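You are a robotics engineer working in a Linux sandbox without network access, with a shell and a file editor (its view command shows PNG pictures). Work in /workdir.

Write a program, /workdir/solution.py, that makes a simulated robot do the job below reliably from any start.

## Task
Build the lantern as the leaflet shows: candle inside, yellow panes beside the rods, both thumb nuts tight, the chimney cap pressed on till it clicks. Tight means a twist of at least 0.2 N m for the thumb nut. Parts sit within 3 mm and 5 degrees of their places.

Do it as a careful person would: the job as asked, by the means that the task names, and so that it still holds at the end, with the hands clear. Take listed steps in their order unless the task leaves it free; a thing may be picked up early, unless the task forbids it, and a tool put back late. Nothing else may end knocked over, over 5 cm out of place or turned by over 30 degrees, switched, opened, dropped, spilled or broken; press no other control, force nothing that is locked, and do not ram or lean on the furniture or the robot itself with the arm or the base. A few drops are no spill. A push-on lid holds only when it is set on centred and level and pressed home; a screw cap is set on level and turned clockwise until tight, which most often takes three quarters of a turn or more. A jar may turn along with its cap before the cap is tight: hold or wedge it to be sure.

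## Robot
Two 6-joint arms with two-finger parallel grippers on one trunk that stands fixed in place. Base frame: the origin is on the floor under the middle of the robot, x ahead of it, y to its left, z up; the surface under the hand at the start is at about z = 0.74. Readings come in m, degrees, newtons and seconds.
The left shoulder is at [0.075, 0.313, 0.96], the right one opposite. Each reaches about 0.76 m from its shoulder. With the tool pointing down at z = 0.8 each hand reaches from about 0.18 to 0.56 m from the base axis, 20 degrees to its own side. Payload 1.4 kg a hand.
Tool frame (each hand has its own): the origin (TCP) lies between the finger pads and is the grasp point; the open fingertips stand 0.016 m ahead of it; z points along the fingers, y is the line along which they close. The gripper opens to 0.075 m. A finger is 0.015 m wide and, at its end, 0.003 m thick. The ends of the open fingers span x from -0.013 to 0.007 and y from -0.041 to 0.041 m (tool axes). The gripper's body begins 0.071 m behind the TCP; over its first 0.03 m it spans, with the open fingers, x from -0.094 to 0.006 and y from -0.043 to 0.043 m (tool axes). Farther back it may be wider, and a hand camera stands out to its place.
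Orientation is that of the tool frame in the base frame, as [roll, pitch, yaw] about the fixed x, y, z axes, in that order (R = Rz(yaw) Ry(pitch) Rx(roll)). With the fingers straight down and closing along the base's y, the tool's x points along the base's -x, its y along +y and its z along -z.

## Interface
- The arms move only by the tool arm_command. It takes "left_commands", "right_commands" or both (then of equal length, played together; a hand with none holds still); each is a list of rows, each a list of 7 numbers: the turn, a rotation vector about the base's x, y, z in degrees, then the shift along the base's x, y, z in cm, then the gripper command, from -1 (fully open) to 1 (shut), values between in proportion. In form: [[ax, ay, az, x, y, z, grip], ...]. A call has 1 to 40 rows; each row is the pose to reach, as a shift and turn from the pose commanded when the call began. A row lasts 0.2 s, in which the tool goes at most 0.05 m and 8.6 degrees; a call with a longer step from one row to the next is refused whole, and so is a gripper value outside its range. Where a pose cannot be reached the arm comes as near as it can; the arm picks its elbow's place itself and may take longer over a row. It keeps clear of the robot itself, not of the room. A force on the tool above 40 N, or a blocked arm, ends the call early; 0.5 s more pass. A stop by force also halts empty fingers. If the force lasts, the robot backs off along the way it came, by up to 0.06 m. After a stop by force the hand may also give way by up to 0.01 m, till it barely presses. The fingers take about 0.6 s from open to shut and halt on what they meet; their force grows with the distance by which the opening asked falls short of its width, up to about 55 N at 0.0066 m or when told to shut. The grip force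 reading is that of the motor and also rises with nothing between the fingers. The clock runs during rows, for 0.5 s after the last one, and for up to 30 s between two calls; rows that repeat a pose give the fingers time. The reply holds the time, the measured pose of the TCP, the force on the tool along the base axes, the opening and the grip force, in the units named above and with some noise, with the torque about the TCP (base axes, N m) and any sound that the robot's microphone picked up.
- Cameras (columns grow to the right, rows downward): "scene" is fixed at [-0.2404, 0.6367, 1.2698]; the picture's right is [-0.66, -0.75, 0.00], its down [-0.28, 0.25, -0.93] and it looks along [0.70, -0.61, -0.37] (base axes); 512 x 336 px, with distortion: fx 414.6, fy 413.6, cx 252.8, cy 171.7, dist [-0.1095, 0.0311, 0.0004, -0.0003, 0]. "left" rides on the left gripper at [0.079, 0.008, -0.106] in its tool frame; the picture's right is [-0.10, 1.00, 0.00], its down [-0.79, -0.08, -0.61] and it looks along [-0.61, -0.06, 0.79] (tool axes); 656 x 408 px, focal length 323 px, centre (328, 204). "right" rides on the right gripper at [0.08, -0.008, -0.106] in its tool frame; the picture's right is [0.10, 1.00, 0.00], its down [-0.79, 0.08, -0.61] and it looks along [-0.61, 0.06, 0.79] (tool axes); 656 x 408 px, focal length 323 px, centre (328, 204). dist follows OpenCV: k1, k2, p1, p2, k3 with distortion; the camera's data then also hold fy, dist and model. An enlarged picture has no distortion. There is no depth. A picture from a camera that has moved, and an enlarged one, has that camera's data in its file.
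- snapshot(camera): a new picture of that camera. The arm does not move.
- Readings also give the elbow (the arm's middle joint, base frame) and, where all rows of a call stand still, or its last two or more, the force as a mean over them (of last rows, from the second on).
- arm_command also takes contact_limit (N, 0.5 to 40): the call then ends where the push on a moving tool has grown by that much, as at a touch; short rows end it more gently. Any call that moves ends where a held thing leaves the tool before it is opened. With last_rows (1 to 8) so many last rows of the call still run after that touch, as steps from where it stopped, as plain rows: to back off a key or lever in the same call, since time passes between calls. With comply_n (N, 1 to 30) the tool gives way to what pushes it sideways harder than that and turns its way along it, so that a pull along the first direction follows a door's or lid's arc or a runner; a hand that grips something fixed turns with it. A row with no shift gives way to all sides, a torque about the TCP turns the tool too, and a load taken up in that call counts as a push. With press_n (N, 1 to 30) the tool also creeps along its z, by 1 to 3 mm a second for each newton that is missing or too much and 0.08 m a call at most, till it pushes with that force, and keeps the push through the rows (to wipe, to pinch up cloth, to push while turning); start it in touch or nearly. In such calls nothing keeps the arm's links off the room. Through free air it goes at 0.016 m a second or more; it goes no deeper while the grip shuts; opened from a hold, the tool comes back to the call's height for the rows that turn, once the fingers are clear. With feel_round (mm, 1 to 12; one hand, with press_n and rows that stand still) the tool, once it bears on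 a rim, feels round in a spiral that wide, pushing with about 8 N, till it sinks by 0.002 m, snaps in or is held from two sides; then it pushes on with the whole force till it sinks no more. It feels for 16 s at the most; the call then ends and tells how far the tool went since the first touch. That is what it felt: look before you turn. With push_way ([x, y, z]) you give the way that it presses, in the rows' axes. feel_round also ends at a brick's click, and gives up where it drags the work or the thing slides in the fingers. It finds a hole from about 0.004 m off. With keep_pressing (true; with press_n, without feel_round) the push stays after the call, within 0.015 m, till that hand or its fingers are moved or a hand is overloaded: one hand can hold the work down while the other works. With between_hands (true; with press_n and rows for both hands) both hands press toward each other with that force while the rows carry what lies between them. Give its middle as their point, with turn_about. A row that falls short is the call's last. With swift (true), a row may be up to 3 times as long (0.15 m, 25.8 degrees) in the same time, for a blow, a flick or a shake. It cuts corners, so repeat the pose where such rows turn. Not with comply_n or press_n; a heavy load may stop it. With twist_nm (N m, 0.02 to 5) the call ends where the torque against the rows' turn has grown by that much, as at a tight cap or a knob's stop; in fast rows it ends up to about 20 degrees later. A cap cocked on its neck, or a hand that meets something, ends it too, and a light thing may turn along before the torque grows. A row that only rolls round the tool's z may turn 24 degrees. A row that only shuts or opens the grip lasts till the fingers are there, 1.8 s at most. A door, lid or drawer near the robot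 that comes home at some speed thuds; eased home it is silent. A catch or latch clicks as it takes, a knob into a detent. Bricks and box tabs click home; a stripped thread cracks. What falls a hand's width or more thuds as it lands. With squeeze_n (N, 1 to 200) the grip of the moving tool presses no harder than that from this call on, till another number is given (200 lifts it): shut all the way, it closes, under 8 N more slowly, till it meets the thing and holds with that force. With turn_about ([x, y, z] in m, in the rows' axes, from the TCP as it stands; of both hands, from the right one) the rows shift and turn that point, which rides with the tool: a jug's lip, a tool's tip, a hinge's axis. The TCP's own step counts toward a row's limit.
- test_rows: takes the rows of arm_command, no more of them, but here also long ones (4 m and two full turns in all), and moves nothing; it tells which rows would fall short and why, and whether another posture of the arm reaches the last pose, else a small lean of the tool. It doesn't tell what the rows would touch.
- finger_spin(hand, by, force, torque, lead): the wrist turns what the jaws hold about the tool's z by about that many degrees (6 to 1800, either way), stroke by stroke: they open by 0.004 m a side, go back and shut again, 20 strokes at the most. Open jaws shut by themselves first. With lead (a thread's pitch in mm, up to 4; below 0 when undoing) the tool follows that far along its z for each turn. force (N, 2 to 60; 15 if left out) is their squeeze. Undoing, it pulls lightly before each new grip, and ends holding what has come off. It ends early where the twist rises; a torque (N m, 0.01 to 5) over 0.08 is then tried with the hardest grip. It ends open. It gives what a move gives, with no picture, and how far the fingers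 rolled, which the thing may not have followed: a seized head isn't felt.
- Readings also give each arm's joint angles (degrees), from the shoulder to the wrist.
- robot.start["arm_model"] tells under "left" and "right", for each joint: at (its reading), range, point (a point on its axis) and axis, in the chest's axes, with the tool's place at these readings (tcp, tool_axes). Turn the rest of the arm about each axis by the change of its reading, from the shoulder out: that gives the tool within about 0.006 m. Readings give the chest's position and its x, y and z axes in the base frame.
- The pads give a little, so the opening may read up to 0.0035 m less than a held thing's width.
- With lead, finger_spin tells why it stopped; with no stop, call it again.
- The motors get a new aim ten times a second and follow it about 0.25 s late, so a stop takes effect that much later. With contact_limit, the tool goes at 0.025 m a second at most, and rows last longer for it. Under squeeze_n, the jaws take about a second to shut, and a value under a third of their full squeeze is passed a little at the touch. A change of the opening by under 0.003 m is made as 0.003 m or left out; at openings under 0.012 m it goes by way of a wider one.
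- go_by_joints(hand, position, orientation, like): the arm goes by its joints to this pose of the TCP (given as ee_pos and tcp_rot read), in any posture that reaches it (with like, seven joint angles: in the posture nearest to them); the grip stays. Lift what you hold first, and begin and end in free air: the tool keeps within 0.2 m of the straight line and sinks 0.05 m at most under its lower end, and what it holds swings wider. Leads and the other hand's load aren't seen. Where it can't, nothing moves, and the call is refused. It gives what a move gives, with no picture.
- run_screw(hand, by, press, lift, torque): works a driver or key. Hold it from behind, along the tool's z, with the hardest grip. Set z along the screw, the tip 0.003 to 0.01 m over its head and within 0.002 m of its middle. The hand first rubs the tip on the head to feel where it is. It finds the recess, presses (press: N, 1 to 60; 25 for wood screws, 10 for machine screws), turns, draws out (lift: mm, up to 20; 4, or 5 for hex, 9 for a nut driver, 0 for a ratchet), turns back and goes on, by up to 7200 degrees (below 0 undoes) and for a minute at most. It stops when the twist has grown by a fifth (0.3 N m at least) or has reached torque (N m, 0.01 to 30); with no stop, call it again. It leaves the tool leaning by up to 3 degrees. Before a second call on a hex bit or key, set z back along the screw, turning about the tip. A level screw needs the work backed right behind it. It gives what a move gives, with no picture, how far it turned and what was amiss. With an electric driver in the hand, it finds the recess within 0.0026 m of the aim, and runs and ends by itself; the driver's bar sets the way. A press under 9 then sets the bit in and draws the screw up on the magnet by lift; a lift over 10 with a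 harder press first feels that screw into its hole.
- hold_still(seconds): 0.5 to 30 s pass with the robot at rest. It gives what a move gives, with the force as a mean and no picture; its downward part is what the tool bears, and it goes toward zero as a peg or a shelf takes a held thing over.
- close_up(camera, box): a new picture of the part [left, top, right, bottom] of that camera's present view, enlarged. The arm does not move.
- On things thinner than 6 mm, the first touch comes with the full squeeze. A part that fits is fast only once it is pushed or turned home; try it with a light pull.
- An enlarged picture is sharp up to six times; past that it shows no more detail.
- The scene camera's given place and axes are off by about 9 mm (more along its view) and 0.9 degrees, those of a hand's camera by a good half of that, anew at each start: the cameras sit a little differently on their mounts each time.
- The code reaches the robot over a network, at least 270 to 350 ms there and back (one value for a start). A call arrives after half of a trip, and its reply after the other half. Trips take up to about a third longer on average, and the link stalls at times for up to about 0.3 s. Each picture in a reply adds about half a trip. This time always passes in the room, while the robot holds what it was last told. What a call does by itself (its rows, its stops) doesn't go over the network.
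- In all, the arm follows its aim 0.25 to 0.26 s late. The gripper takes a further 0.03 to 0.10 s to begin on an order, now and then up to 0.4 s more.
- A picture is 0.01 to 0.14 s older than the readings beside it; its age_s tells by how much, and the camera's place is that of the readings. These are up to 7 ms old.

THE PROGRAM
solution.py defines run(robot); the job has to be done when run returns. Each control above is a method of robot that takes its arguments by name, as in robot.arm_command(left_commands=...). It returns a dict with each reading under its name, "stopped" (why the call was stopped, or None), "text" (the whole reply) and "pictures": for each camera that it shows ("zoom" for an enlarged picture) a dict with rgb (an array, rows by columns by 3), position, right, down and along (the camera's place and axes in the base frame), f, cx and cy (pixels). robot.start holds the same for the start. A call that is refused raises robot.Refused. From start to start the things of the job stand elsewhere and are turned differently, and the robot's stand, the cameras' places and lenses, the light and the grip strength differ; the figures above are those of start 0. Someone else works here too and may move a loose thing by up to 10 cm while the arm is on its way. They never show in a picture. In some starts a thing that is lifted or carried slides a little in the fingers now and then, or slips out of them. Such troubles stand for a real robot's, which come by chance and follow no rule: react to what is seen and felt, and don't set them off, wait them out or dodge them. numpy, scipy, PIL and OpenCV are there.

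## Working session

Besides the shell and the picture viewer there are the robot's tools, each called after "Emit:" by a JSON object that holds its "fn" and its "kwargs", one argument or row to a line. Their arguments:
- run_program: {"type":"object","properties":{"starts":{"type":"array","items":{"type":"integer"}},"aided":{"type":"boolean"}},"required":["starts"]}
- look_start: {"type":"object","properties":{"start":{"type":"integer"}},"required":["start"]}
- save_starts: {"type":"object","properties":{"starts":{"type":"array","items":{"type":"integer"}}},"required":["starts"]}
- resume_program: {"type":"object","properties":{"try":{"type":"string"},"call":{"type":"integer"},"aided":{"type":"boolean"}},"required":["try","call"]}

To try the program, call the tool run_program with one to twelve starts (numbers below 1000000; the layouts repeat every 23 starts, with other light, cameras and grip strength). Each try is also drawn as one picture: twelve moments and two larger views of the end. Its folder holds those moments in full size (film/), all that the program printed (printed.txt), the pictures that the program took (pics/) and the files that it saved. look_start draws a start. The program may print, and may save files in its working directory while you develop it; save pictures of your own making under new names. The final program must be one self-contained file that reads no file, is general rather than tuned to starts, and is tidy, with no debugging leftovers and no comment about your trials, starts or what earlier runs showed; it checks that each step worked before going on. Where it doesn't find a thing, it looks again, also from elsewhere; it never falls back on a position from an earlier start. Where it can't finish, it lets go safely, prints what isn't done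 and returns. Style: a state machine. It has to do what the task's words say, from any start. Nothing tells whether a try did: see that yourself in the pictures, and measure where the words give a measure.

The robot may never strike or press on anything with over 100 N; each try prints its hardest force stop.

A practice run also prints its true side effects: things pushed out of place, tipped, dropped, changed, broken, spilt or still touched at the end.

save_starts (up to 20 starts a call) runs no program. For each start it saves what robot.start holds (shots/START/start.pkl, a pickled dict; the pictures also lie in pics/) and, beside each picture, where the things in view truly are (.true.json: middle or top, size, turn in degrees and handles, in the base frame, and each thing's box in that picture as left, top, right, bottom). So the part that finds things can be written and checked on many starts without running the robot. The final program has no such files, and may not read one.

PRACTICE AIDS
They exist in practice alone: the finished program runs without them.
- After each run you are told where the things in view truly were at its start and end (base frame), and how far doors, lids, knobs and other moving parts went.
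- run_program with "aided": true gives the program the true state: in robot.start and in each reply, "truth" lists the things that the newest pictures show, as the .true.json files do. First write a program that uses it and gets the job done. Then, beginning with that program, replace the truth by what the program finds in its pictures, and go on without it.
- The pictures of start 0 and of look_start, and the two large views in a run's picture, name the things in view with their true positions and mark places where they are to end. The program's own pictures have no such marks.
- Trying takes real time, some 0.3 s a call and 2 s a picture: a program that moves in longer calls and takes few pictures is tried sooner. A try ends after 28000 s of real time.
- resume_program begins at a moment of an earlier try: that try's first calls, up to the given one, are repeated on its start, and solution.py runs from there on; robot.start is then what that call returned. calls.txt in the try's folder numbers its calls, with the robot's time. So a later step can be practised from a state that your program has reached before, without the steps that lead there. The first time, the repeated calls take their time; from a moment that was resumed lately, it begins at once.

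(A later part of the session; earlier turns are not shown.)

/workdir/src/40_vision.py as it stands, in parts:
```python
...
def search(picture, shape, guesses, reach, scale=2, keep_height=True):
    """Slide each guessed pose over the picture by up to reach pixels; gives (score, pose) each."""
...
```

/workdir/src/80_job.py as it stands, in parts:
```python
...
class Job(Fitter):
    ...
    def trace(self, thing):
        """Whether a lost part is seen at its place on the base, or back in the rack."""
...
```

```bash
cd /workdir && cat src/70_handling.py
```

```text
# ---------------------------------------------------------------- handling things

LIFT = 35 * MM
BODY_PLAY = 0.08  # room kept between the hand and the table, for each metre behind the grasp point
TILTS = (0, *(sign * tilt for tilt in (10, 20, 30, 45, 52, 60, 75, 90, 120, 135) for sign in (1, -1)))
BITE = 8 * MM  # about how far ahead of the grasp point the pads bear

# grip: the tool's pose in the thing's frame; end: the pose that the thing is taken to, if any.
Plan = namedtuple("Plan", "arm grip end")


def grips(kind, tilts, lowers=(0,)):
    """The ways to hold a thing, at its usual point or so much lower, best first: a cost, and the
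    grips that its symmetry makes alike."""
    period, found = kind.spin or kind.sides, []
    sides = range(0, 360 if any(kind.hold[:2]) else period, kind.sides)
    for tilt, shallower, side, lower in itertools.product(tilts, range(0, 16 - kind.depth, 4)[:3], sides, lowers):
        R = tool_axes(side, tilt)
        G = pose((kind.hold - R[:, 2] * (kind.depth + shallower) - Z * lower) * MM, R)
        alike = [pose(R=turn(Z * spin)) @ G for spin in range(0, 360, period)]
        found.append(((tilt / 25) ** 2 + shallower, alike))
    return sorted(found, key=lambda entry: entry[0])


def rim_grips():
    """The ways to take a pane by its rim, each with a cost for how far it has to tip to lie flat in the fingers."""
    places = [vec(i, 0, k) for i, k in itertools.product(np.linspace(-1, 1, 7), repeat=2) if 1 in (abs(i), abs(k))]
    for place, way, slant, side in itertools.product(places, range(0, 360, 15), range(-40, 41, 10), (0, 180)):
        R = turn(Y * way) @ turn(X * slant) @ turn(Z * side)
        if R[:, 2] @ unit(np.trunc(place)) < -0.45:
            yield (slant / 15) ** 2, pose(PANE.middle + place * (PANE.extent - 8 * MM) - R[:, 2] * BITE, R)


def wide_for(kind):
    """The opening with which the fingers go round a thing."""
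    return min(Arm.OPEN, (kind.width + 22) * MM)


def narrow_for(kind):
    """The opening with which the fingers leave a thing."""
    return (kind.width + 12) * MM


def sag_room(arm, T):
    """How much higher than at T the tool is kept, as far as the arm reaches, for a long thing
    that may have slid down in the fingers."""
    heights = range(26, 0, -2) if arm.held.shape in (POST, PANE) else ()
    return next((height * MM for height in heights if arm.room(rise(T, height * MM)) > 2), 0)


def backed(T, kind):
    """The tool's pose T, drawn back till the fingers are clear of a thing."""
    top = kind.shape.corners[:, 2].max() - kind.hold[2] * MM
    return T @ pose(-Z * max(45 * MM, top + 28 * MM))


class Handler(Finder):
    """Takes hold of things, carries them and slides them over the table."""

    def strain(self, arm, kind, T, opening, obstacles, lift=0.0):
        """How awkward it is to hold something with the tool at T and to lift it from there;
        infinite if the arm or the room does not allow it."""
        poses, room, gap, other = [T, backed(T, kind), rise(T, lift)], math.inf, 12 * MM, self.other(arm)
        for P in poses:
            room = min(room, arm.room(P))
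            if room < 3:
                return math.inf
        if self.elbow_room(arm, arm.joints(T), other.joints(PARKED[other.hand])) < 0:
            return math.inf
        hand = hand_shape(opening, True)
        play = BODY_PLAY * np.maximum(-hand.corners[:, 2], 0)
        gap = min(gap, (apply(T, hand.corners)[:, 2] - play).min() - TABLE)
        for P in poses:
            gap = self.gap([(hand, np.eye(4))], P, obstacles, gap)
            if gap < 1.1 * MM:
                return math.inf
        return 16 / room + 10 * MM / gap + (arm.joints(T)[5] / 90) ** 2

    def plan(self, thing, targets, arms, tilts=TILTS, lift=LIFT, lowers=(0,)):
        """The best way to take a thing in one grip to the first target that allows it, or None.
        After setbacks the choice varies."""
        kind, here, best, least = thing.kind, self.obstacles(), None, math.inf
        ways = list(itertools.product(grips(kind, tilts, lowers), arms))

        @lru_cache(maxsize=None)
        def taking(way):
            (_, alike), arm = ways[way]
            return [self.strain(arm, kind, thing.pose @ G, wide_for(kind), here, LIFT)
                    + self.chance.random() * min(self.setbacks, 2) for G in alike]

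        for target in targets:
            there = [*self.obstacles(thing), Blocker(thing.shape, target, 0)]
            for way, ((cost, alike), arm) in enumerate(ways):
                if cost + 2 < least and cost + min(taking(way)) < least:
                    first = taking(way)
                    last = [self.strain(arm, kind, target @ G, narrow_for(kind), there, lift) for G in alike]
                    if cost + min(first) + min(last) < least:
                        grip, least = alike[np.argmin(first)], cost + min(first) + min(last)
                        best = Plan(arm, grip, target @ alike[np.argmin(last)] @ inverse(grip))
            if best:
                break
        return best

    def plan_rim(self, pane):
        """The best way to take a fallen pane by some free stretch of its rim, or None."""
        obstacles, best, least = self.obstacles(), None, math.inf
        for (cost, G), arm in itertools.product(rim_grips(), (self.right, self.left)):
            cost += (arm is self.left) + self.chance.random() * min(self.setbacks, 2)
            if cost < least and (pane.pose @ G)[2, 2] < 0.1:
                cost += self.strain(arm, pane.kind, pane.pose @ G, wide_for(pane.kind), obstacles, 2 * LIFT)
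                if cost < least:
                    best, least = Plan(arm, G, None), cost
        say("plan_rim", least, *((best.arm.hand, pane.pose @ best.grip, "slant", angle_between(best.grip[:3, 2], Y) - 90) if best else ()))  #DBG
        return best

    def sweeps(self, thing, way):
        """The things that one would brush by sliding a thing through these poses."""
        return [other for other in self.things if other not in self.group(thing) and any(
            gap_between(thing.shape, T, other.shape, other.pose, 15 * MM) < 15 * MM for T in way)]

    def plan_slide(self, thing, way, arms):
        """The best plans, one for each arm, to slide a thing through the poses; None if there are none."""
        kind, group, choices = thing.kind, self.group(thing), []
        stages = [(T, [*self.obstacles(*group), *(Blocker(part.shape, T @ inverse(thing.pose) @ part.pose, 0)
                                                  for part in group)])
                  for T in (way[0], way[-1], way[len(way) // 2])]
        for arm in arms:
            choices.append([])
            for cost, alike in grips(kind, (0, 10, 20, 30, 40, 50)):
                G = min(alike, key=lambda G: length(origin(way[-1] @ G) - ROOTS[arm.hand]))
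                for T, obstacles in stages:
                    if cost < math.inf:
                        cost += self.strain(arm, kind, T @ G, wide_for(kind), obstacles) / 2
                if cost < math.inf:
                    choices[-1].append((cost, Plan(arm, G, way[-1])))
        hand = hand_shape(wide_for(kind), True)
        for team in sorted(itertools.product(*choices), key=lambda team: sum(cost for cost, _ in team)):
            places = [(plan.grip, backed(plan.grip, kind)) for _, plan in team]
            if len(team) == 1 or all(gap_between(hand, A, hand, B, 0.04) > 0.035
                                     for A, B in itertools.product(*places)):
                return [plan for _, plan in team]
        return None

    def refresh(self, arm, thing, more_doubt=0):
        """Look at a thing, or at what it stands in, and put its pose right; tells if it is there."""
        whole = self.whole(thing)
        things, shape = self.frame(whole)
        picture = self.look(arm, apply(whole.pose, shape.corners), 3)
        if whole is self.base:
            return self.anchor(arm, picture)
        picture.blockers = self.blockers(arm, things)
        tilt = 2 if whole.shape is ROOF or whole.parent else 0.5
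        doubt = self.doubt(arm, whole.pose, vec(3, 3, tilt) * MM, vec(tilt, tilt, 2)) + more_doubt
        fit = locate(picture, shape, whole.pose, doubt, enough=0.8)
        note(f"refresh {whole.kind.name}", [picture], shape, fit, step_between(whole.pose, fit.pose))  #DBG
        if fit.share < 0.68 or fit.count < 30:
            return False
        whole.put(fit.pose, whole.parent)
        return True

    def take_hold(self, thing, plans):
        kind = thing.kind
        for arm, grip, _ in plans:
            arm.grip = arm.grip_for(wide_for(kind))
            self.travel(arm, backed(thing.pose @ grip, kind), exact=True, ask_way=arm is plans[0].arm)
            if not self.refresh(arm, thing):
                thing.lost = thing.shape is POST
                self.whole(thing).lost = True
                raise Trouble(f"the {kind.name} is not where it was")
        for arm, grip, _ in plans:
            T, arm.busy_with, arm.heard = thing.pose @ grip, kind, ""
            above = between(backed(T, kind), T, 0.2)
            miss = arm.settle([*arm.line(above, 10 * MM), *arm.line(T, 10 * MM, above)], Arm.GENTLY)
            say("at grasp", step_between(T, arm.pose))  #DBG
            if miss > 6 * MM:
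                self.whole(thing).lost = True
                raise Trouble(f"the fingers met something on their way to the {kind.name}")
            arm.shut(kind.squeeze)
            say("shut", arm.opening, step_between(T, arm.pose))  #DBG
        if not all(plan.arm.grips(kind) for plan in plans):
            thing.lost = self.whole(thing).lost = True
            raise Trouble(f"the fingers missed the {kind.name}")

    def let_go(self, kind, *arms):
        """Take the strain off what the fingers hold, open them and draw back."""
        with suppress(Trouble):
            send({arm: [arm.aim(arm.q)] * 2 for arm in arms})
        for arm in arms:
            arm.goal, arm.held = arm.q, None
            arm.set_fingers(narrow_for(kind))
        for arm in arms:
            arm.busy_with = None
            arm.move(backed(arm.aimed, kind), 8 * MM)

    def pick_up(self, thing, plan, lift=LIFT):
        arm, holder = plan.arm, thing.parent
        self.take_hold(thing, [plan])
        thing.put(arm.pose @ centred(thing.shape, inverse(arm.pose) @ thing.pose, inverse(plan.grip)), arm)
        arm.held = thing
        if holder is self.other(arm):
            self.let_go(thing.kind, holder)
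        T = rise(arm.aimed, lift)
        arm.move(rise(T, lift and sag_room(arm, T)), 7 * MM)
        if not arm.grips(thing.kind):
            raise Trouble(f"the {thing.kind.name} slipped out of the fingers")

    def rake(self, thing):
        """Draw a lying post sideways toward an arm with its open fingers, if there is room."""
        arm, across = self.nearest_arm(thing.centre), unit(np.cross(Z, thing.pose[:3, 2]))
        across *= math.copysign(1, across @ (ROOTS[arm.hand] - thing.centre))
        start = pose(level(thing.centre - 21 * MM * across) + Z * (TABLE + 21 * MM), tool_axes(heading(-across), 35))
        others = self.obstacles(thing)
        pull = max((turn(Z * slant) @ across * 70 * MM for slant in (0, 20, -20, 40, -40)), key=lambda pull: min(
            gap_between(POST, shifted(thing.pose, pull), other.shape, other.pose, 10 * MM) for other in others))
        end = shifted(start, pull)
        if all(self.strain(arm, thing.kind, T, Arm.OPEN, others, LIFT) < math.inf for T in (start, end)):
            arm.grip = arm.grip_for(Arm.OPEN)
            self.travel(arm, rise(start, LIFT), exact=True)
            arm.settle(arm.line(start, 8 * MM), Arm.GENTLY)
            arm.move(end, 6 * MM)
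            arm.move(shifted(end, 2 * LIFT * Z - 0.4 * pull), 10 * MM)

    def slide(self, thing, way, plans):
        """Slide a thing through the poses, pulling as hard as its friction turns out to need."""
        self.take_hold(thing, plans)
        arms, force = [plan.arm for plan in plans], thing.kind.weight / len(plans)
        grips_now = [inverse(thing.pose) @ arm.pose for arm in arms]
        for T in [*way[1:], *[way[-1]] * 4]:
            ends = [T @ grip for grip in grips_now]
            pulls = [level(origin(end) - origin(arm.pose)) for arm, end in zip(arms, ends)]
            if max(map(length, pulls)) < 5 * MM:
                continue
            low = Z * (0.5 * thing.kind.hold[2] * MM)
            send({arm: [arm.aim(arm.joints(between(arm.pose, end, share)), unit(pull) * force - Z, -low @ end[:3, :3])
                        for share in (0.25, 0.5, 0.75, 1, 1)] for arm, end, pull in zip(arms, ends, pulls)})
            lag = np.mean([(origin(end) - origin(arm.pose)) @ unit(pull) for arm, end, pull in zip(arms, ends, pulls)])
            force = float(np.clip(force + 90 * lag, 0, 12))
            say("slide", T, force, *(step_between(end, arm.pose) for arm, end in zip(arms, ends)), [a.opening for a in arms])  #DBG
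        miss = np.mean([origin(arm.pose) - origin(end) for arm, end in zip(arms, ends)], axis=0)
        if thing is self.base:
            self.calibration.place_base(shifted(way[-1], level(miss)), 4 * MM, 3)
        else:
            thing.put(shifted(way[-1], level(miss)))
        self.let_go(thing.kind, *arms)
        if not self.refresh(arms[0], thing):
            thing.lost = True
            raise Trouble(f"the {thing.kind.name} did not come along")


def centred(shape, found, planned):
    """Where a thing comes to lie in the tool's frame as the fingers shut on it."""
    point, R = apply(inverse(planned), BITE * Z), planned[:3, :3]
    if shape is PANE:
        R = swing(R[:, 1], Y * R[1, 1]) @ R
    return pose(apply(found, point) * (1, 0, 1) - R @ point, R)


def sliding(arm):
    """The covariance that a held thing's pose gets from sliding a little between the fingers."""
    rates = frame_rates(arm.pose, arm.held.pose)
    return rates @ spread(vec(2, 0, 2) * MM, vec(0, 2, 0)) @ rates.T
```

```bash
cd /workdir && cat src/75_fitting.py
```

```text
# ---------------------------------------------------------------- fitting parts

TIGHT = 0.32  # N m as read: the twist that is asked for, and the wrist's own friction
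MEETING = vec(0.44, 0, 0.98)
SPARE_SPOTS = [(0.3, -0.27), (0.3, -0.34), (0.24, -0.22), (0.3, -0.41), (0.43, 0.01), (0.3, 0.34), (0.3, 0.27)]

# Where the parts go on the base (x, y and z in millimetres, and yaw), how high above its place
# a part first meets the lantern, and the tilts of the tool with which it may be put there.
Fitting = namedtuple("Fitting", "places entry tilts hands")
FITTINGS = {
    "candle": Fitting([(0, 0, 24, 0)], 10 * MM, TILTS[:7], "left or right"),
    "post": Fitting([(50 * i, 50 * j, 6, 0) for i, j in QUARTERS], 18 * MM, TILTS[:13], "left"),
    "red pane": Fitting([(0, 50 * j, 24, 0) for j in SIDES], 106 * MM, range(-30, 31, 5), "left"),
    "yellow pane": Fitting([(50 * i, 0, 24, 90) for i in SIDES], 106 * MM, range(-30, 31, 5), "left"),
    "roof": Fitting([(0, 0, 130.3, 0)], 15.7 * MM, TILTS[:9], "right"),
    "nut": Fitting([(80.1 * i, 0, 134, 0) for i in SIDES], 12 * MM, (0,), "left or right"),
    "cap": Fitting([(0, 0, 184, 0)], 9.5 * MM, TILTS[:3], "left or right")}


def places_of(name):
    return [flat_pose(x * MM, y * MM, z * MM, yaw) for x, y, z, yaw in FITTINGS[name].places]


class Fitter(Handler):
    """Puts parts into their places, while the other hand's camera watches."""

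    def spare_places(self, thing):
        """Free places on the table for a part: upright ones, those from which a squat part falls
        upright, those in which it lies on its side, and those in which it lies upside down."""
        others, stances = self.obstacles(thing), [(0, 0), (0, 90)]
        if thing.shape in FASTENERS:
            stances = [(0, 0), *((way, 28) for way in (0, 180, 90, -90)), (0, 90), (0, 180)]
        if thing.shape is POST and cdist([thing.pose[:2, 3]], SPARE_SPOTS).min() > 20 * MM:
            stances.reverse()
        spots = SPARE_SPOTS[::-1] if thing.shape is POST else SPARE_SPOTS
        for (way, lean), (x, y) in itertools.product(stances, spots):
            R = turn(Z * (way + math.copysign(90, y))) @ turn(Y * lean)
            low = (thing.shape.corners @ R.T)[:, 2].min()
            T = pose((x, y, TABLE - low), R)
            if min(gap_between(thing.shape, T, o.shape, o.pose, 0.04) for o in others) > 0.039:
                yield T

    def set_aside(self, thing):
        """Set a part down where it is out of the way and easy to take."""
        if thing.shape in FASTENERS and upside_down(thing.pose):
            return self.turn_over(thing)
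        lowers = range(0, 97, 24) if thing.shape is POST else (0,)
        plan = thing.shape is not PANE and self.plan(thing, self.spare_places(thing), self.arms, lowers=lowers)
        if not plan:
            thing.lost = thing.parent is None
            if thing.lost and thing.shape is POST and lean_of(thing.pose) > 80:
                self.rake(thing)
            raise Trouble(f"no way to take the {thing.kind.name}")
        self.pick_up(thing, plan)
        self.put_down(plan.arm, plan.end)

    def turn_over(self, thing):
        """Hold a squat part that lies upside down out to the other hand, which sets it down upright."""
        kind, giver = thing.kind, self.nearest_arm(thing.centre)
        taker, side = self.other(giver), 1 if giver is self.right else -1
        meetings = [pose((0.42, 0.05 * side, z), turn(Z * 102 * side) @ turn(Y * 90)) for z in (1, 1.08)]
        plan = self.plan(thing, meetings, [giver], (150, 160, -150, -160), 0, (4,))
        if not plan:
            thing.lost = True
            raise Trouble(f"no way to turn the {kind.name} over")
        self.pick_up(thing, plan)
        self.travel(giver, plan.end @ plan.grip, exact=True)
        crosswise = [G for G in grips(kind, (0,))[0][1] if abs(G[:3, 1] @ plan.grip[:3, 1]) < 0.1]
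        grip = max(crosswise, key=lambda G: taker.room(backed(thing.pose @ G, kind)))
        self.pick_up(thing, Plan(taker, grip, None))
        self.park(giver)
        self.put_away(taker)

    def offers(self, taker, pane, target):
        """The usual grips on a pane, as plans; with a target, only those that can bring it there."""
        kind, fitting = pane.kind, FITTINGS[pane.kind.name]
        for cost, alike in grips(kind, fitting.tilts):
            end, lift = None, fitting.entry + LIFT / 2
            if target is not None:
                there = [*self.obstacles(pane), Blocker(PANE, target, 0)]
                costs = [self.strain(taker, kind, target @ G, narrow_for(kind), there, lift) for G in alike]
                cost, end = cost + min(costs), target @ alike[np.argmin(costs)]
            if cost < math.inf:
                yield from ((cost, Plan(taker, G, None if end is None else end @ inverse(G))) for G in alike)

    def meeting(self, giver, offers):
        """Where to hold a pane out, its pose in that hand (either end up), and the offer to take there."""
        pane, taker, choices = giver.held, self.other(giver), []
        for pitch, yaw, face in itertools.product((0, -25, -50), range(0, 360, 15), (90, -90)):
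            R = turn(-Y * pitch) @ turn(Z * yaw) @ turn(X * face)
            T = pose(MEETING - R @ PANE.middle, R) @ inverse(pane.local)
            if giver.room(T) > 5:
                for local, (cost, plan) in itertools.product((pane.local, pane.local @ end_for_end(PANE)), offers):
                    room = min(giver.room(T), taker.room(backed(T @ local @ plan.grip, pane.kind)))
                    if room > 5:
                        choices.append((cost + 60 / room, T, local, plan))
        for _, T, local, plan in sorted(choices, key=lambda choice: choice[0]):
            P, obstacles = T @ local @ plan.grip, [*self.obstacles(pane), Blocker(giver.shape, T, 15 * MM)]
            if (self.elbow_room(taker, taker.joints(P), giver.joints(T)) > 0.01
                    and self.strain(taker, pane.kind, P, wide_for(pane.kind), obstacles) < math.inf):
                return T, local, plan
        raise Trouble(f"no way to pass the {pane.kind.name} to the {taker.hand} hand")

    def pass_over(self, giver, target=None):
        """Hold a pane out to the other hand, which looks at it and takes it by one end; gives its plan."""
        pane, taker = giver.held, self.other(giver)
        T, pane.local, plan = self.meeting(giver, list(self.offers(taker, pane, target)))
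        say("meeting", T, T @ pane.local @ plan.grip, giver.joints(T).round().tolist(), taker.joints(T @ pane.local @ plan.grip).round().tolist())  #DBG
        self.park(taker)
        self.travel(giver, T, exact=True)
        points = apply(pane.pose, PANE.corners)
        self.travel(taker, self.vantage(taker, [pane], points, 0.26, 45, beside=[T]), ask_way=False)
        if not self.refresh(taker, pane, 9 * sliding(giver)):
            raise Trouble(f"the {pane.kind.name} is not seen in the fingers")
        self.pick_up(pane, plan, 0)
        self.park(giver)
        return plan

    def put_away(self, arm):
        """Set the held part down on a spare place, in whatever grip it is."""
        thing = arm.held
        if thing.shape is PANE and thing.slot is not None:
            return self.put_back(arm)
        for height, T, spin in itertools.product((0, 4 * MM), self.spare_places(thing), range(0, 360, 30)):
            T = rise(turned(T, turn(Z * spin), apply(T, thing.shape.middle)), height)
            if self.strain(arm, thing.kind, T @ inverse(thing.local), arm.opening, self.obstacles(thing)) < 9:
                return self.put_down(arm, T)
        raise Trouble(f"no room to put the {thing.kind.name} down")

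    def put_back(self, arm):
        """Stand the held part in its slot in the rack again."""
        thing = arm.held
        tool = max((self.rack.pose @ thing.slot @ flat_pose(0, 0, 0, yaw) @ inverse(thing.local)
                    for yaw in (0, 180)), key=arm.room)
        self.travel(arm, rise(tool, LIFT), exact=True)
        arm.move(tool, 4 * MM)
        thing.parent, thing.local = self.rack, thing.slot
        self.let_go(thing.kind, arm)

    def put_down(self, arm, T):
        thing = arm.held
        tool = T @ inverse(thing.local)
        self.travel(arm, rise(tool, 18 * MM), exact=True)
        arm.move(rise(tool, -4 * MM), 4 * MM)
        T = shifted(T, level(origin(thing.pose) - origin(T)))
        thing.put(T if lean_of(T) > 45 else flat_pose(*T[:2, 3], TABLE, yaw_of(T)))
        thing.lost = thing.shape in FASTENERS and lean_of(T) > 45
        self.let_go(thing.kind, arm)

    def shove(self, thing, way, arms):
        """Slide a thing along a way, or along its first half; or else clear that way first."""
        in_the_way = self.sweeps(thing, way)
        if in_the_way:
            if in_the_way[0].kind.name not in FITTINGS:
                raise Trouble(f"the {in_the_way[0].kind.name} is in the way")
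            return self.set_aside(in_the_way[0])
        for part in (way, way[:len(way) // 2 + 1]):
            plans = self.plan_slide(thing, part, arms)
            if plans:
                return self.slide(thing, part, plans)
        raise Trouble(f"no way to take hold of the {thing.kind.name}")

    def holding(self, arm, place, height):
        """The tool's pose that has the held part so high over its place."""
        return rise(self.base.pose @ place, height) @ inverse(arm.held.local)

    def offset(self, thing, place):
        """Where a part is from its place."""
        return origin(thing.pose) - origin(self.base.pose @ place)

    def engaged(self, thing, place):
        """Whether a part has gone into its place, if not yet all the way."""
        offset, entry = self.offset(thing, place), FITTINGS[thing.kind.name].entry
        return length(level(offset)) < 4 * MM and offset[2] < entry - 3.5 * MM and lean_of(thing.pose) < 4

    def watching(self, arm, place, T):
        """A pose from which the other hand sees the held part from the side, the tool being at T."""
        thing, watcher = arm.held, self.other(arm)
        points = apply(T @ thing.local, thing.shape.skin)
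        points = points[points[:, 2] < points[:, 2].min() + 30 * MM]
        if thing.shape is ROOF:
            points = np.vstack([points, points - Z * 0.1])
        handy = heading(self.base.centre - ROOTS[watcher.hand])
        azimuth = handy + np.clip(wrap(heading(T[:3, 1]) - handy, 180), -30, 30)
        return self.vantage(watcher, [thing], points, 0.27, 36, azimuth, beside=[T, self.holding(arm, place, 0)])

    def stand_by(self, arm, place):
        """Bring the held part over its place, and the other hand to where it sees it."""
        watcher, thing = self.other(arm), arm.held
        if self.engaged(thing, place):
            return self.travel(watcher, self.watching(arm, place, arm.pose), ask_way=False)
        T = self.holding(arm, place, FITTINGS[thing.kind.name].entry + 14 * MM)
        sag = sag_room(arm, T)
        view = self.watching(arm, place, rise(T, sag))
        self.travel(watcher, view)
        self.travel(arm, rise(T, sag), sag=sag)
        self.travel(watcher, view, ask_way=False)

    def observe(self, arm, thing, place, doubts):
        """Where both cameras show a part that is at or over its place; None if they don't."""
        viewers, pictures, shape = (self.other(arm), arm), [], thing.shape
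        points = np.vstack([apply(thing.pose, shape.corners), apply(self.base.pose, BASE.corners)])
        for viewer in viewers:
            pictures.append(self.look(viewer, points, 2.5))
            self.anchor(viewer, pictures[-1], thing)
        if min(picture.slack for picture in pictures) > 1 * MM:
            self.base.lost = True
            raise Trouble("the base is not where it was")
        for viewer, picture in zip(viewers, pictures):
            picture.blockers = self.blockers(viewer, [thing])
        T, height, fits = thing.pose, self.offset(thing, place)[2], []
        if shape is PANE and self.engaged(thing, place) and height < 15 * MM:
            T, doubts = rise(self.base.pose @ place, height), IN_GROOVES
        for doubt in doubts:
            starts = [locate(picture, shape, T, doubt, 0.8).pose for picture in pictures]
            fits.append(fit_edges(pictures, shape, T, doubt, starts, (6, 4, 3)))
            if fits[-1].share > 0.8:
                break
        fit = max(fits, key=lambda fit: fit.share)
        if shape is POST:
            fit = fit_edges(pictures, shape, lengthwise(pictures, shape, fit.pose), doubts[0], reaches=(3, 3))
        note(f"observe {thing.kind.name}", pictures, shape, fit, step_between(T, fit.pose), against_truth(self, thing, fit.pose), Quiet((T, doubts)))  #DBG
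        if fit.share < 0.62:
            return None
        return wick_up(pictures, fit.pose) if shape is CANDLE and not arm.held else fit.pose

    def measure(self, arm, place):
        """Find how the held part truly lies in the fingers, between which it may have slid."""
        thing = arm.held
        T = self.observe(arm, thing, place, [spread(1.5 * MM, 1) + sliding(arm) * much for much in (1, 16)])
        if T is None:
            raise Trouble(f"the {thing.kind.name} is not seen in the fingers")
        thing.put(T, arm)

    def lift_clear(self, arm, place):
        """If the held part touches its place, raise it off."""
        offset = self.offset(arm.held, place)
        short = FITTINGS[arm.held.kind.name].entry + 7.5 * MM - offset[2]
        if short > 5 * MM and length(level(offset)) < 20 * MM:
            arm.move(rise(arm.pose, short), 5 * MM)

    def poise(self, arm, place):
        """Bring the held part to rest exactly over its place; tells if nothing hindered that."""
        height = FITTINGS[arm.held.kind.name].entry + 4.5 * MM
        self.lift_clear(arm, place)
        for _ in range(3):
            arm.settle(arm.line(self.holding(arm, place, height), 6 * MM), Arm.GENTLY)
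            miss = length(level(self.offset(arm.held, place)))
            say("poised", self.offset(arm.held, place) * 1e3 - Z * height * 1e3)  #DBG
            if miss < 0.7 * MM:
                break
        return miss < 3 * MM

    def feel_in(self, arm, place):
        """If the held part rests on the rim of its place, slide it round in a spiral till it sinks in."""
        thing, entry = arm.held, FITTINGS[arm.held.kind.name].entry
        T, pressed = self.holding(arm, place, entry - 1 * MM), arm.aimed
        for turns in np.arange(0, 6, 0.1).reshape(3, -1):
            if self.engaged(thing, place) or self.offset(thing, place)[2] < entry - 5 * MM:
                break
            spiral = [shifted(T, toward(360 * k) * (1.5 + 0.85 * k) * MM) for k in turns]
            arm.play([arm.joints(P) for P in spiral], -3 * Z, origin(thing.local))
            say("circled", self.offset(thing, place) * 1e3)  #DBG
        if not near(arm.aimed, pressed, 1 * MM, 1):
            arm.move(pressed, 3 * MM)

    def seat(self, arm, place):
        """Lower the held part into its place till it is seen there, or felt to stop right there."""
        thing, entry = arm.held, FITTINGS[arm.held.kind.name].entry
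        before, beyond = math.inf, 5 * MM
        for attempt in range(8):
            self.measure(arm, place)
            height = self.offset(thing, place)[2]
            if not self.engaged(thing, place):
                room = self.gap([(arm.shape, np.eye(4))], self.holding(arm, place, 0), self.obstacles(thing))
                if thing.shape in FASTENERS and room < -1 * MM:
                    raise Trouble(f"the {thing.kind.name} has tipped in the fingers")
                if self.poise(arm, place):
                    arm.move(self.holding(arm, place, entry - 10 * MM), 2.5 * MM)
                    if thing.shape is NUT or attempt > 1:
                        self.feel_in(arm, place)
            elif thing.shape in FASTENERS or height < 1.5 * MM or before - 0.6 * MM < height < 3 * MM:
                return
            else:
                arm.move(self.holding(arm, place, -beyond), 6 * MM)
                before, beyond = height, beyond + 4 * MM
                say("pushed", self.offset(thing, place) * 1e3, (arm.q - arm.goal).round(2).tolist())  #DBG
                if abs(self.offset(thing, place)[2]) < 1.2 * MM:
                    return
            say("lowered", self.offset(thing, place) * 1e3, (arm.q - arm.goal).round(2).tolist())  #DBG
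        raise Trouble(f"the {thing.kind.name} does not go home")

    def hand_over(self, arm):
        """Count the held part as sitting on the lantern, to be looked at anew once it is fast."""
        thing, arm.held = arm.held, None
        thing.put(thing.pose, self.base)
        thing.fast, thing.lost, self.base.lost = False, True, True

    def stroke(self, arm, place):
        """Joint angles, a degree apart, by which the hand can turn a nut clockwise."""
        nut, G = rise(self.base.pose @ place, 1.5 * MM), grips(KINDS["nut"], (0,))[0][1][0]
        joints = [arm.joints(nut @ flat_pose(0, 0, 0, -yaw) @ G) for yaw in range(720)]
        runs = [list(run) for possible, run in itertools.groupby(joints, lambda q: joint_room(q) > 4) if possible]
        runs = sorted((run for run in runs if len(run) >= 45), key=len, reverse=True)
        if not runs:
            raise Trouble(f"the {arm.hand} arm has no room to turn the nut")
        run = min(runs, key=lambda run: min(abs(q[5] - arm.q[5]) for q in run) // 5)
        return run[max(0, len(run) - 169) // 2:][:169]

    def regrasp(self, arm, stroke, squeeze):
        """Open the fingers, go back to the start of a stroke and shut them on the nut again."""
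        here = np.argmin([abs(q[5] - arm.q[5]) for q in stroke])
        arm.goal = arm.q
        arm.set_fingers(wide_for(KINDS["nut"]))
        arm.settle(stroke[:here + 1:21][::-1], Arm.GENTLY, swift=True)
        arm.shut(squeeze)
        if not arm.grips(KINDS["nut"]):
            raise Trouble("the fingers missed the nut")

    def screw_down(self, arm, nut, place):
        """Run the nut down in quick strokes and make its last turn in short steps, till the
        wrist has felt it tight in two fresh grips."""
        stroke, felt_tight = self.stroke(arm, place), 0
        free_turns = min(self.offset(nut, place)[2], THREAD) / PITCH - 0.6
        for _ in range(int(free_turns * 360 / len(stroke))):
            self.regrasp(arm, stroke, nut.kind.squeeze)
            arm.twist(stroke[::14], swift=True)
            say("stroke", arm.moment[2], arm.opening)  #DBG
        for _ in range(1400 // len(stroke)):
            self.regrasp(arm, stroke, 200)
            step = 3 if felt_tight else 7
            for k in range(step, len(stroke), 3 * step):
                torque = arm.twist(stroke[k:k + 3 * step:step])
                if "nutlog" in CONFIG: self.look(arm)  #DBG
                say("step", k, torque, arm.opening, arm.pose, (arm.q - arm.goal).round(2).tolist(), [(t["centre"], t["yaw"]) for t in truth("nut") + truth("lantern base") if "nutlog" in CONFIG and length(np.subtract(t["centre"], origin(arm.pose))) < 0.13])  #DBG
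                if torque > TIGHT:
                    break
            felt_tight = felt_tight + 1 if torque > TIGHT else 0
            if felt_tight == 2:
                return
        raise Trouble("the nut does not get tight")

    def press_home(self, arm, cap):
        """Set the fingertips on the cap's shoulder and press harder and harder till it snaps on."""
        headings = heading(-arm.pose[:3, 0]) + np.arange(-90, 91, 10)
        T = max((pose(origin(cap.pose) + Z * 38 * MM, tool_axes(yaw)) for yaw in headings), key=arm.room)
        self.let_go(cap.kind, arm)
        arm.busy_with, arm.grip = cap.kind, arm.grip_for(26 * MM)
        arm.settle(arm.line(T, 8 * MM), Arm.GENTLY, squeeze_n=200)
        with suppress(Trouble):
            for force in range(3, 42, 3):
                sunk = T[2, 3] - arm.pose[2, 3]
                if arm.clicked or sunk > 20 * MM:
                    break
                arm.play([arm.joints(rise(T, -sunk))] * 3, -Z * force)
                say("press", force, (origin(arm.pose) - origin(T)) * 1e3, arm.heard, DEV["robot"].last[arm.hand + "_force"], arm.opening * 1e3)  #DBG
        if not arm.clicked:
            raise Trouble("the cap does not click")

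    def settled(self, thing, T, place):
        """Take a part that is seen at T as fitted, if that is its place; tells if it is."""
        thing.put(T)
        thing.fitted = thing.fast and self.engaged(thing, place) and length(self.offset(thing, place)) < 3.2 * MM
        if thing.fitted:
            x, y, _ = apply(inverse(self.base.pose), origin(T))
            exact = flat_pose(x, y, place[2, 3], yaw_of(T) - yaw_of(self.base.pose))
            thing.parent, thing.local = self.base, exact if thing.shape is ROOF else place
        return thing.fitted

    def release(self, arm, place):
        """Let go of a part that is home, and see that it stays there."""
        thing, home = arm.held, self.base.pose @ place
        thing.put(home)
        self.let_go(thing.kind, arm)
        T = self.observe(arm, thing, place, [spread(1.5 * MM, 1), spread(8 * MM, 5)])
        thing.lost = T is None
        if T is None or not self.settled(thing, T, place):
            raise Trouble(f"the {thing.kind.name} did not stay in its place")

    def open_places(self, name):
        taken = [origin(thing.local) for thing in self.named(name) if thing.fitted]
        return [T for T in places_of(name) if all(length(origin(T) - spot) > 20 * MM for spot in taken)]

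    def loose(self, name):
        return [thing for thing in self.named(name) if not thing.fitted]
```

```bash
cd /workdir && cat dev/slides.py; cat r; cat s; grep -a -n "TROUBLE" runs/060_start321/trace.txt | head; grep -a -l "crack" runs/0[56]*/replies.txt
```

```text
import re,glob,sys,numpy as np
rows=[]
for r in sorted(glob.glob('/workdir/runs/0[45]*_start*')):
    n=int(r.split('/')[-1][:3])
    if n not in (44,45,46,47,50,54,58) and n<59: continue
    try: L=open(r+'/trace.txt',errors='ignore').read().splitlines()
    except: continue
    rep={}
    for l in open(r+'/replies.txt',errors='ignore'):
        m=re.match(r'#(\d+) ',l)
        if m: rep[int(m[1])]=l
    cur=None
    for l in L:
        m=re.match(r'(\d+) t\S+ ===== fetch (.*)',l)
        if m: cur=dict(name=m[2].strip(),run=r.split('/')[-1]); continue
        if cur is None: continue
        m=re.match(r'(\d+) t\S+ shut ',l)
        if m: cur['shut']=int(m[1])
        m=re.match(r'(\d+) t\S+ observe .* share (\S+) n \d+ \[\[.*?\] yaw .*?\] \[(.*?)\]',l)
        if m and 'shut' in cur:
            st=np.array(m[3].split(),float); k=cur['shut']
            hand='left' if 'left_commands' in rep[k] else 'right'
            def op(c):
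                while 'opening' not in rep[c]: c-=1
                return float(re.search(hand+r'_opening: (\S+)',rep[c])[1])*1e3,float(re.search(hand+r'_gripper_force: (\S+)',rep[c])[1])
            rows.append((cur['name'],cur['run'],k,float(m[2]),st,op(k),op(k+1),op(int(m[1])))); cur=None
for name in ('candle','post','pane','roof','nut','cap'):
    R=[x for x in rows if name in x[0]]
    d=np.array([np.linalg.norm(x[4][:3]) for x in R])
    print(name,len(R),'pct',np.percentile(d,[50,90,95,100]).round(1))
    if name=='pane':
        print(' opening drop at lift',np.unique(np.round([x[5][0]-x[6][0] for x in R],1),return_counts=True), np.unique(np.round([x[5][0]-x[7][0] for x in R],1),return_counts=True))
    for x in R:
        if np.linalg.norm(x[4][:3])>5.5 or np.abs(x[4][3:]).max()>4 and name in('pane','post'): print('   ',x[1:4],x[4],*x[5:])
#!/bin/bash
# r [n] hand [run]: tail of the newest replies, one hand
d=${3:-$(ls -d /workdir/runs/* | tail -1)}; h=${2:-left}; o=right; [ $h = right ] && o=left
grep -v 'snapshot\|close_up' $d/replies.txt | tail -n ${1:-6} | sed -E "s/\| ${o}_[^|]*//g; s/${h}_//g; s/\| tcp_rot[^|]*//" | cut -c1-${W:-420}
#!/bin/bash
# s RUN [from-pattern]: short trace without the good anchors, grasps and slides
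for d in /workdir/runs/$1*; do [ -d $d ] || continue; echo "## $d"; awk -v p="${2:-.}" '$0~p{f=1} f' $d/trace.txt | grep -v '^    \|^  File\|anchor share 0.[89]\|anchor share 1\| slide \|at grasp\|===== \(choose\|leave\|insert\)' | sed -E 's/ +/ /g; s/\[ /[/g; s/([0-9]\.[0-9]{2})[0-9]+/\1/g' | cut -c1-${W:-200}; done
203:237 t543 TROUBLE insert stopped in row 32 (left hand): the held thing left the tool; the commanded pose is now the measured one
220:297 t684 TROUBLE find not to be seen: red pane
237:353 t821 TROUBLE find not to be seen: red pane
253:401 t934 TROUBLE find not to be seen: red pane
270:457 t1063 TROUBLE find not to be seen: red pane
287:513 t1206 TROUBLE find not to be seen: red pane
304:569 t1351 TROUBLE find not to be seen: red pane
320:617 t1472 TROUBLE find not to be seen: red pane
```

View /workdir/runs/061_start330/film.png

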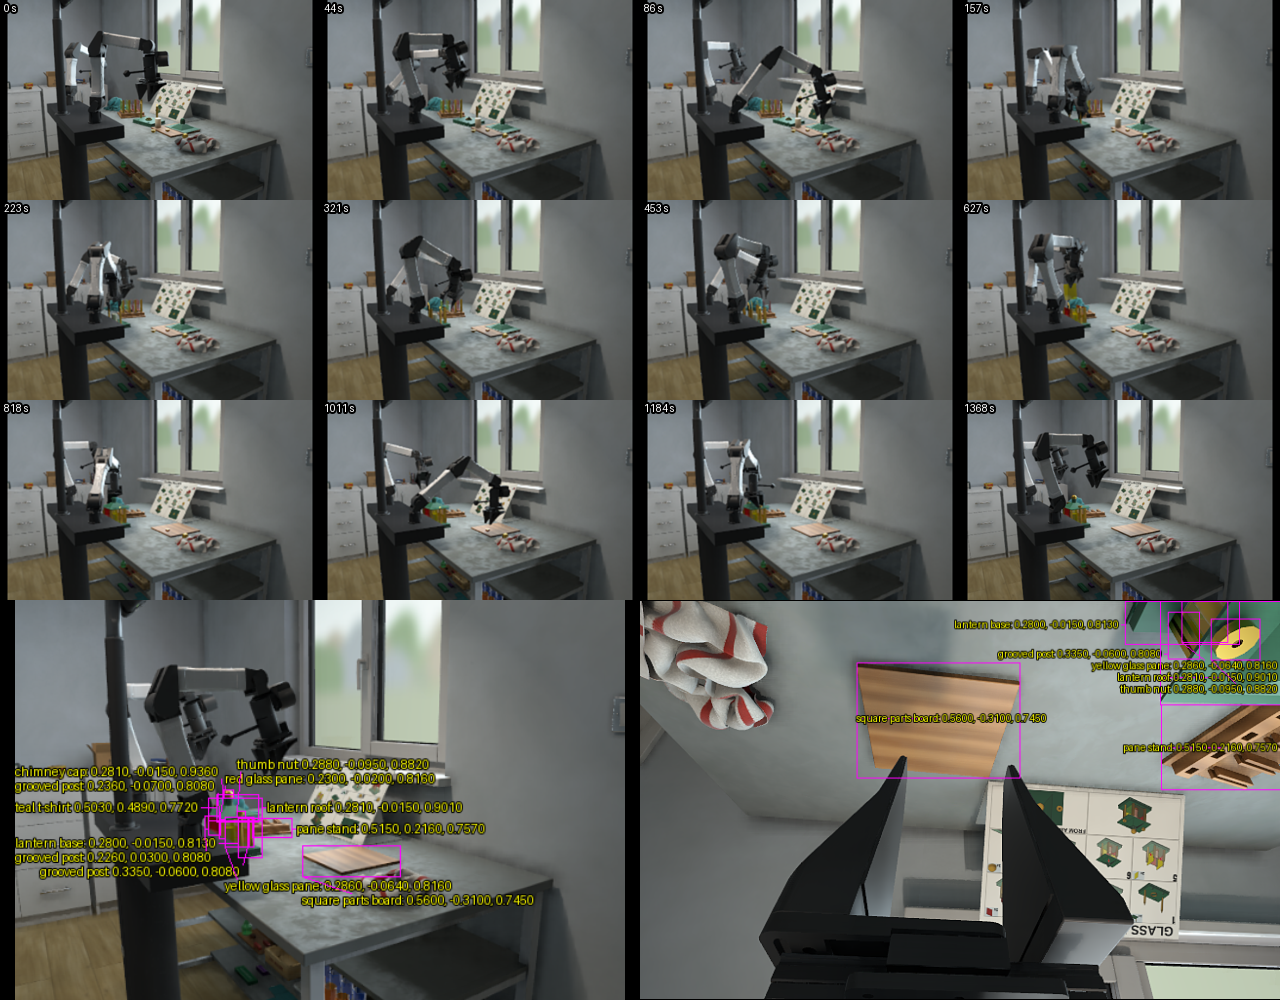

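```bash
cd /workdir && sed -i "s#runs/0\[45\]\*_start#runs/0[4-9]*_start#" dev/slides.py && python3 dev/slides.py 2>&1 | cut -c1-220; sed -n 192,222p runs/060_start321/trace.txt | sed -E 's/ +/ /g' | cut -c1-220; grep -a "^#23[2-7] " runs/060_start321/replies.txt | sed -E "s/\| right_[^|]*//g; s/left_//g" | cut -c1-380
```

```text
candle 50 pct [1.  1.8 1.8 4.8]
post 201 pct [ 1.   1.9  2.9 19.1]
    ('046_start227', 131, 0.91) [ -0.11   4.92 -18.49   2.31  -0.8    0.12] (13.299999999999999, 54.5) (12.9, 55.1) (12.9, 54.9)
    ('046_start229', 180, 0.9) [-5.73 -0.    0.2  -0.03  2.69 -0.02] (13.2, 58.3) (13.2, 57.7) (13.2, 57.9)
pane 190 pct [ 1.8  3.1  4.8 25.9]
 opening drop at lift (array([0. , 0.3, 0.4, 0.5, 0.6]), array([186,   1,   1,   1,   1])) (array([-0.2,  0. ,  0.3,  0.4,  0.5,  0.6]), array([  1, 185,   1,   1,   1,   1]))
    ('046_start227', 258, 0.94) [  7.43  -0.09 -21.43   0.15  -1.11   0.1 ] (2.7, 28.2) (2.3, 22.8) (2.3, 22.7)
    ('047_start251', 287, 0.79) [ 0.38  0.48 -8.57 -0.2  -2.32 -0.06] (2.5, 26.6) (2.5, 23.0) (2.5, 22.6)
    ('054_start305', 306, 0.93) [  0.58   0.14 -11.82  -0.04  -0.53  -0.2 ] (2.7, 26.4) (2.7, 23.1) (2.7, 22.9)
    ('058_start316', 272, 0.92) [  0.84  -0.93 -10.55  -0.19  -0.46   0.32] (2.5, 25.6) (2.5, 25.6) (2.5, 25.6)
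    ('058_start317', 231, 0.86) [ 1.03 -0.35 -9.76 -0.   -0.33  0.29] (2.7, 24.7) (2.4, 23.6) (2.4, 23.8)
    ('058_start317', 310, 0.97) [ 5.18  1.   -3.15  0.2  -2.05  0.56] (2.7, 24.4) (2.7, 24.1) (2.7, 24.5)
    ('061_start332', 247, 0.95) [ 2.860e+00 -1.000e-02 -2.143e+01  4.000e-02 -7.000e-01  4.400e-01] (2.7, 24.2) (2.2, 22.0) (2.2, 22.6)
    ('061_start332', 269, 0.94) [  3.87   0.99 -25.62   0.39  -0.5    0.39] (2.7, 24.3) (2.1, 21.5) (2.1, 21.3)
    ('061_start333', 204, 0.88) [ -1.25   0.26 -12.46  -0.18  -0.23  -0.04] (2.6, 27.5) (2.6, 23.2) (2.6, 22.8)
roof 47 pct [2.  3.2 5.5 8. ]
    ('047_start237', 332, 0.93) [-2.23  0.39 -5.52  0.2   0.3   0.59] (29.3, 49.8) (29.3, 49.8) (29.3, 49.8)
    ('047_start251', 372, 0.94) [ 7.27 -0.67 -3.29 -0.3  -2.96  6.43] (29.3, 52.4) (29.3, 51.9) (29.3, 52.4)
    ('054_start303', 321, 0.97) [-1.14 -0.6  -5.94 -1.13  0.23 -0.01] (29.4, 57.0) (29.4, 57.1) (29.1, 55.8)
nut 97 pct [1.1 2.1 2.5 2.9]
cap 53 pct [0.8 1.7 1.8 2.5]
223 t505 pushed [ 0.0217 0.1513 -0.1759] [0.01, -0.41, -0.55, 0.98, 0.03, 0.01]
223 t505/645/40 ===== leave 
227 t510 anchor share 0.94 n 838 [[284.7 -16.3 739.6] yaw -83.6 lean 0.1] [ 0.07 -0.26 -0.41 -0.08 -0.05 -0.03] 
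228 t510 anchor share 0.92 n 1165 [[285.6 -15.7 740.2] yaw -83.4 lean 0.1] [-0.36 0.67 0.22 0.03 0.08 0.13] 
228 t510 observe red pane share 0.95 n 110 [[335. -10.5 763.3] yaw -83.5 lean 0.1] [ 0. 0.25 -0.7 -0.07 0.09 0.01] 
228 t510/656/41 ===== choose 
228 t510/656/41 ===== fetch red pane
231 t523 refresh rack share 0.81 n 267 [[441.1 314. 739.2] yaw -0.2 lean 0.6] [-0.15 -0.47 -0.34 -0.2 0.03 0.02]
232 t528 at grasp [ 0.61 -0.97 -0.26 0.22 -0.08 -0.13]
234 t530 shut 0.0026 [-0.01 -0.38 0.15 0.02 -0.08 -0.12]
235 t533/676/41 ===== insert 
237 t543 TROUBLE insert stopped in row 32 (left hand): the held thing left the tool; the commanded pose is now the measured one
237 t543/692/42 ===== recover 
240 t548/695/42 ===== find 
245 t560 seen_at red pane share 0.30 n 160 [[233.9 -21.8 763.7] yaw -83.3 lean 0.3] [-0.17 -1.46 -0.29 0.04 -0.34 0.22] 0.144
249 t569 seen_at red pane share 0.04 n 386 [[512.5 354.3 753.7] yaw 89.9 lean 0.5] [ 0.43 -2.08 5.33 -0.09 -0.09 0.02] 0
257 t587 identify red pane share 0.50 n 178 [[312.9 -22.6 747. ] yaw -67.8 lean 37.7] [(0.35, 'red pane', 38), (0.17, 'red pane', 61)]
259 t595 candidates ['red pane'] []
261 t598 candidates ['red pane'] []
263 t602 candidates ['red pane'] []
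265 t606 candidates ['red pane'] []
267 t610 candidates ['red pane'] []
269 t613 candidates ['red pane'] []
271 t617 candidates ['red pane'] [(0.04, [393.0, -475.0, 792.0]), (0.04, [440.0, -458.0, 792.0])]
279 t634 identify red pane share 0.33 n 183 [[ 465.7 -455.4 862.8] yaw 172.3 lean 82.1] [(np.float64(0.14), 'red pane', 82), (np.float64(0.12), 'red pane', 51)]
287 t656 identify red pane share 0.34 n 80 [[ 252. -577.8 801.1] yaw -12.0 lean 46.3] [(np.float64(0.0), 'red pane', 46), (np.float64(0.0), 'red pane', 80)]
289 t667 candidates ['red pane'] [(0.05, [450.0, -463.0, 792.0])]
297 t684 identify red pane share 0.20 n 201 [[ 328.9 -311.7 796.5] yaw -169.3 lean 64.1] [(np.float64(0.06), 'red pane', 64), (np.float64(0.05), 'red pane', 49)]
297 t684 TROUBLE find not to be seen: red pane
297 t684/831/63 ===== recover 
297 t684/831/63 ===== find 
#232 arm_command {'commands': 15} t: 527.8 | ee_pos: [0.5115, 0.3489, 0.8391] | tcp_rot: [177.9, 13.4, -87.9] | force: [3.9, 0.2, -0.1] | moment: [-0.01, -0.04, -0.02] | opening: 0.0246 | gripper_force: 0.1 | joint angles: [-6.7, 47.7, 0.0, 68.1, 65.3, 103.5, 85.8] 
#233 arm_command {'commands': 1, 'squeeze_n': 25} t: 529.0 | ee_pos: [0.5115, 0.3501, 0.8388] | tcp_rot: [177.9, 13.4, -87.7] | force: [6.1, 0.3, 1.2] | moment: [0.01, 0.1, -0.08] | opening: 0.0126 | gripper_force: 0.0 | joint angles: [-6.8, 47.7, 0.0, 68.1, 65.2, 103.5, 85.8] 
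#234 arm_command {'commands': 2} t: 530.3 | ee_pos: [0.5109, 0.3496, 0.8389] | tcp_rot: [177.7, 13.4, -87.9] | force: [-0.7, 0.0, 0.2] | mean force: [-4.64, 0.25, 0.09] | moment: [-0.02, -0.02, 0.0] | opening: 0.0026 | gripper_force: 24.8 | joint angles: [-6.8, 47.8, 0.0, 68.1, 65.4, 103.5, 85.7] 
#235 arm_command {'commands': 7} t: 532.7 | ee_pos: [0.5098, 0.3493, 0.8871] | tcp_rot: [177.6, 13.4, -87.9] | force: [1.1, 0.0, -1.3] | moment: [-0.03, -0.03, -0.02] | opening: 0.002 | gripper_force: 21.7 | joint angles: [-6.7, 45.9, 0.0, 60.3, 75.2, 103.5, 85.8] 
#236 arm_command {'right_commands': 5} t: 535.5 | ee_pos: [0.51, 0.3494, 0.887] | tcp_rot: [177.6, 13.4, -87.9] | force: [-0.5, -0.6, -1.9] | moment: [-0.01, -0.01, -0.02] | opening: 0.002 | gripper_force: 21.4 | joint angles: [-6.7, 46.0, 0.0, 60.2, 75.2, 103.5, 85.8] 
#237 arm_command {'commands': 32} t: 543.3 | ee_pos: [0.252, -0.0057, 0.9941] | tcp_rot: [-177.1, 14.1, 105.7] | force: [-1.8, 0.2, -0.3] | moment: [0.0, -0.04, 0.08] | opening: 0.0 | gripper_force: 44.7 | joint angles: [56.7, 17.3, 0.0, 80.5, 69.6, 83.0, -17.2] | stopped in row 32 (left hand): the held thing left the tool; the commanded pose is now the measured one
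```

```bash
cd /workdir && for d in runs/04[67]_* runs/050_* runs/054_* runs/058_* runs/06*_start*; do [ -f $d/trace.txt ] || continue; python3 - $d <<'E'
import sys,re
d=sys.argv[1]; cur=None; out=[]
for l in open(d+'/trace.txt',errors='ignore'):
    m=re.search(r'===== (\w+) (.*)',l)
    if m: cur=m[2].strip()
    if 'TROUBLE' in l:
        t=l.split('TROUBLE')[1].strip()
        if 'left the tool' in t: out.append(f'{cur}:SLIP@{t.split()[0]}')
        elif 'slipped' in t: out.append(f'{cur}:slip2')
print(d.split('/')[-1],out) if out else None
E
done; ls -d runs/04[67]_* runs/050_* runs/054_* runs/058_* runs/06*_start* | wc -l
```

```text
046_start229 ['nut:SLIP@fetch']
047_start242 ['nut:SLIP@regrip']
047_start251 [':SLIP@insert', 'red pane:SLIP@fetch']
050_start260 ['nut:SLIP@fetch']
050_start274 [':SLIP@insert']
054_start305 [':SLIP@insert']
054_start308 ['post:SLIP@fetch', ':SLIP@insert']
058_start309 [':SLIP@review']
058_start316 ['post:SLIP@fetch', ':SLIP@insert']
060_start321 [':SLIP@insert']
060_start326 [':SLIP@insert']
060_start328 [':SLIP@insert']
061_start334 ['nut:SLIP@regrip']
50
```

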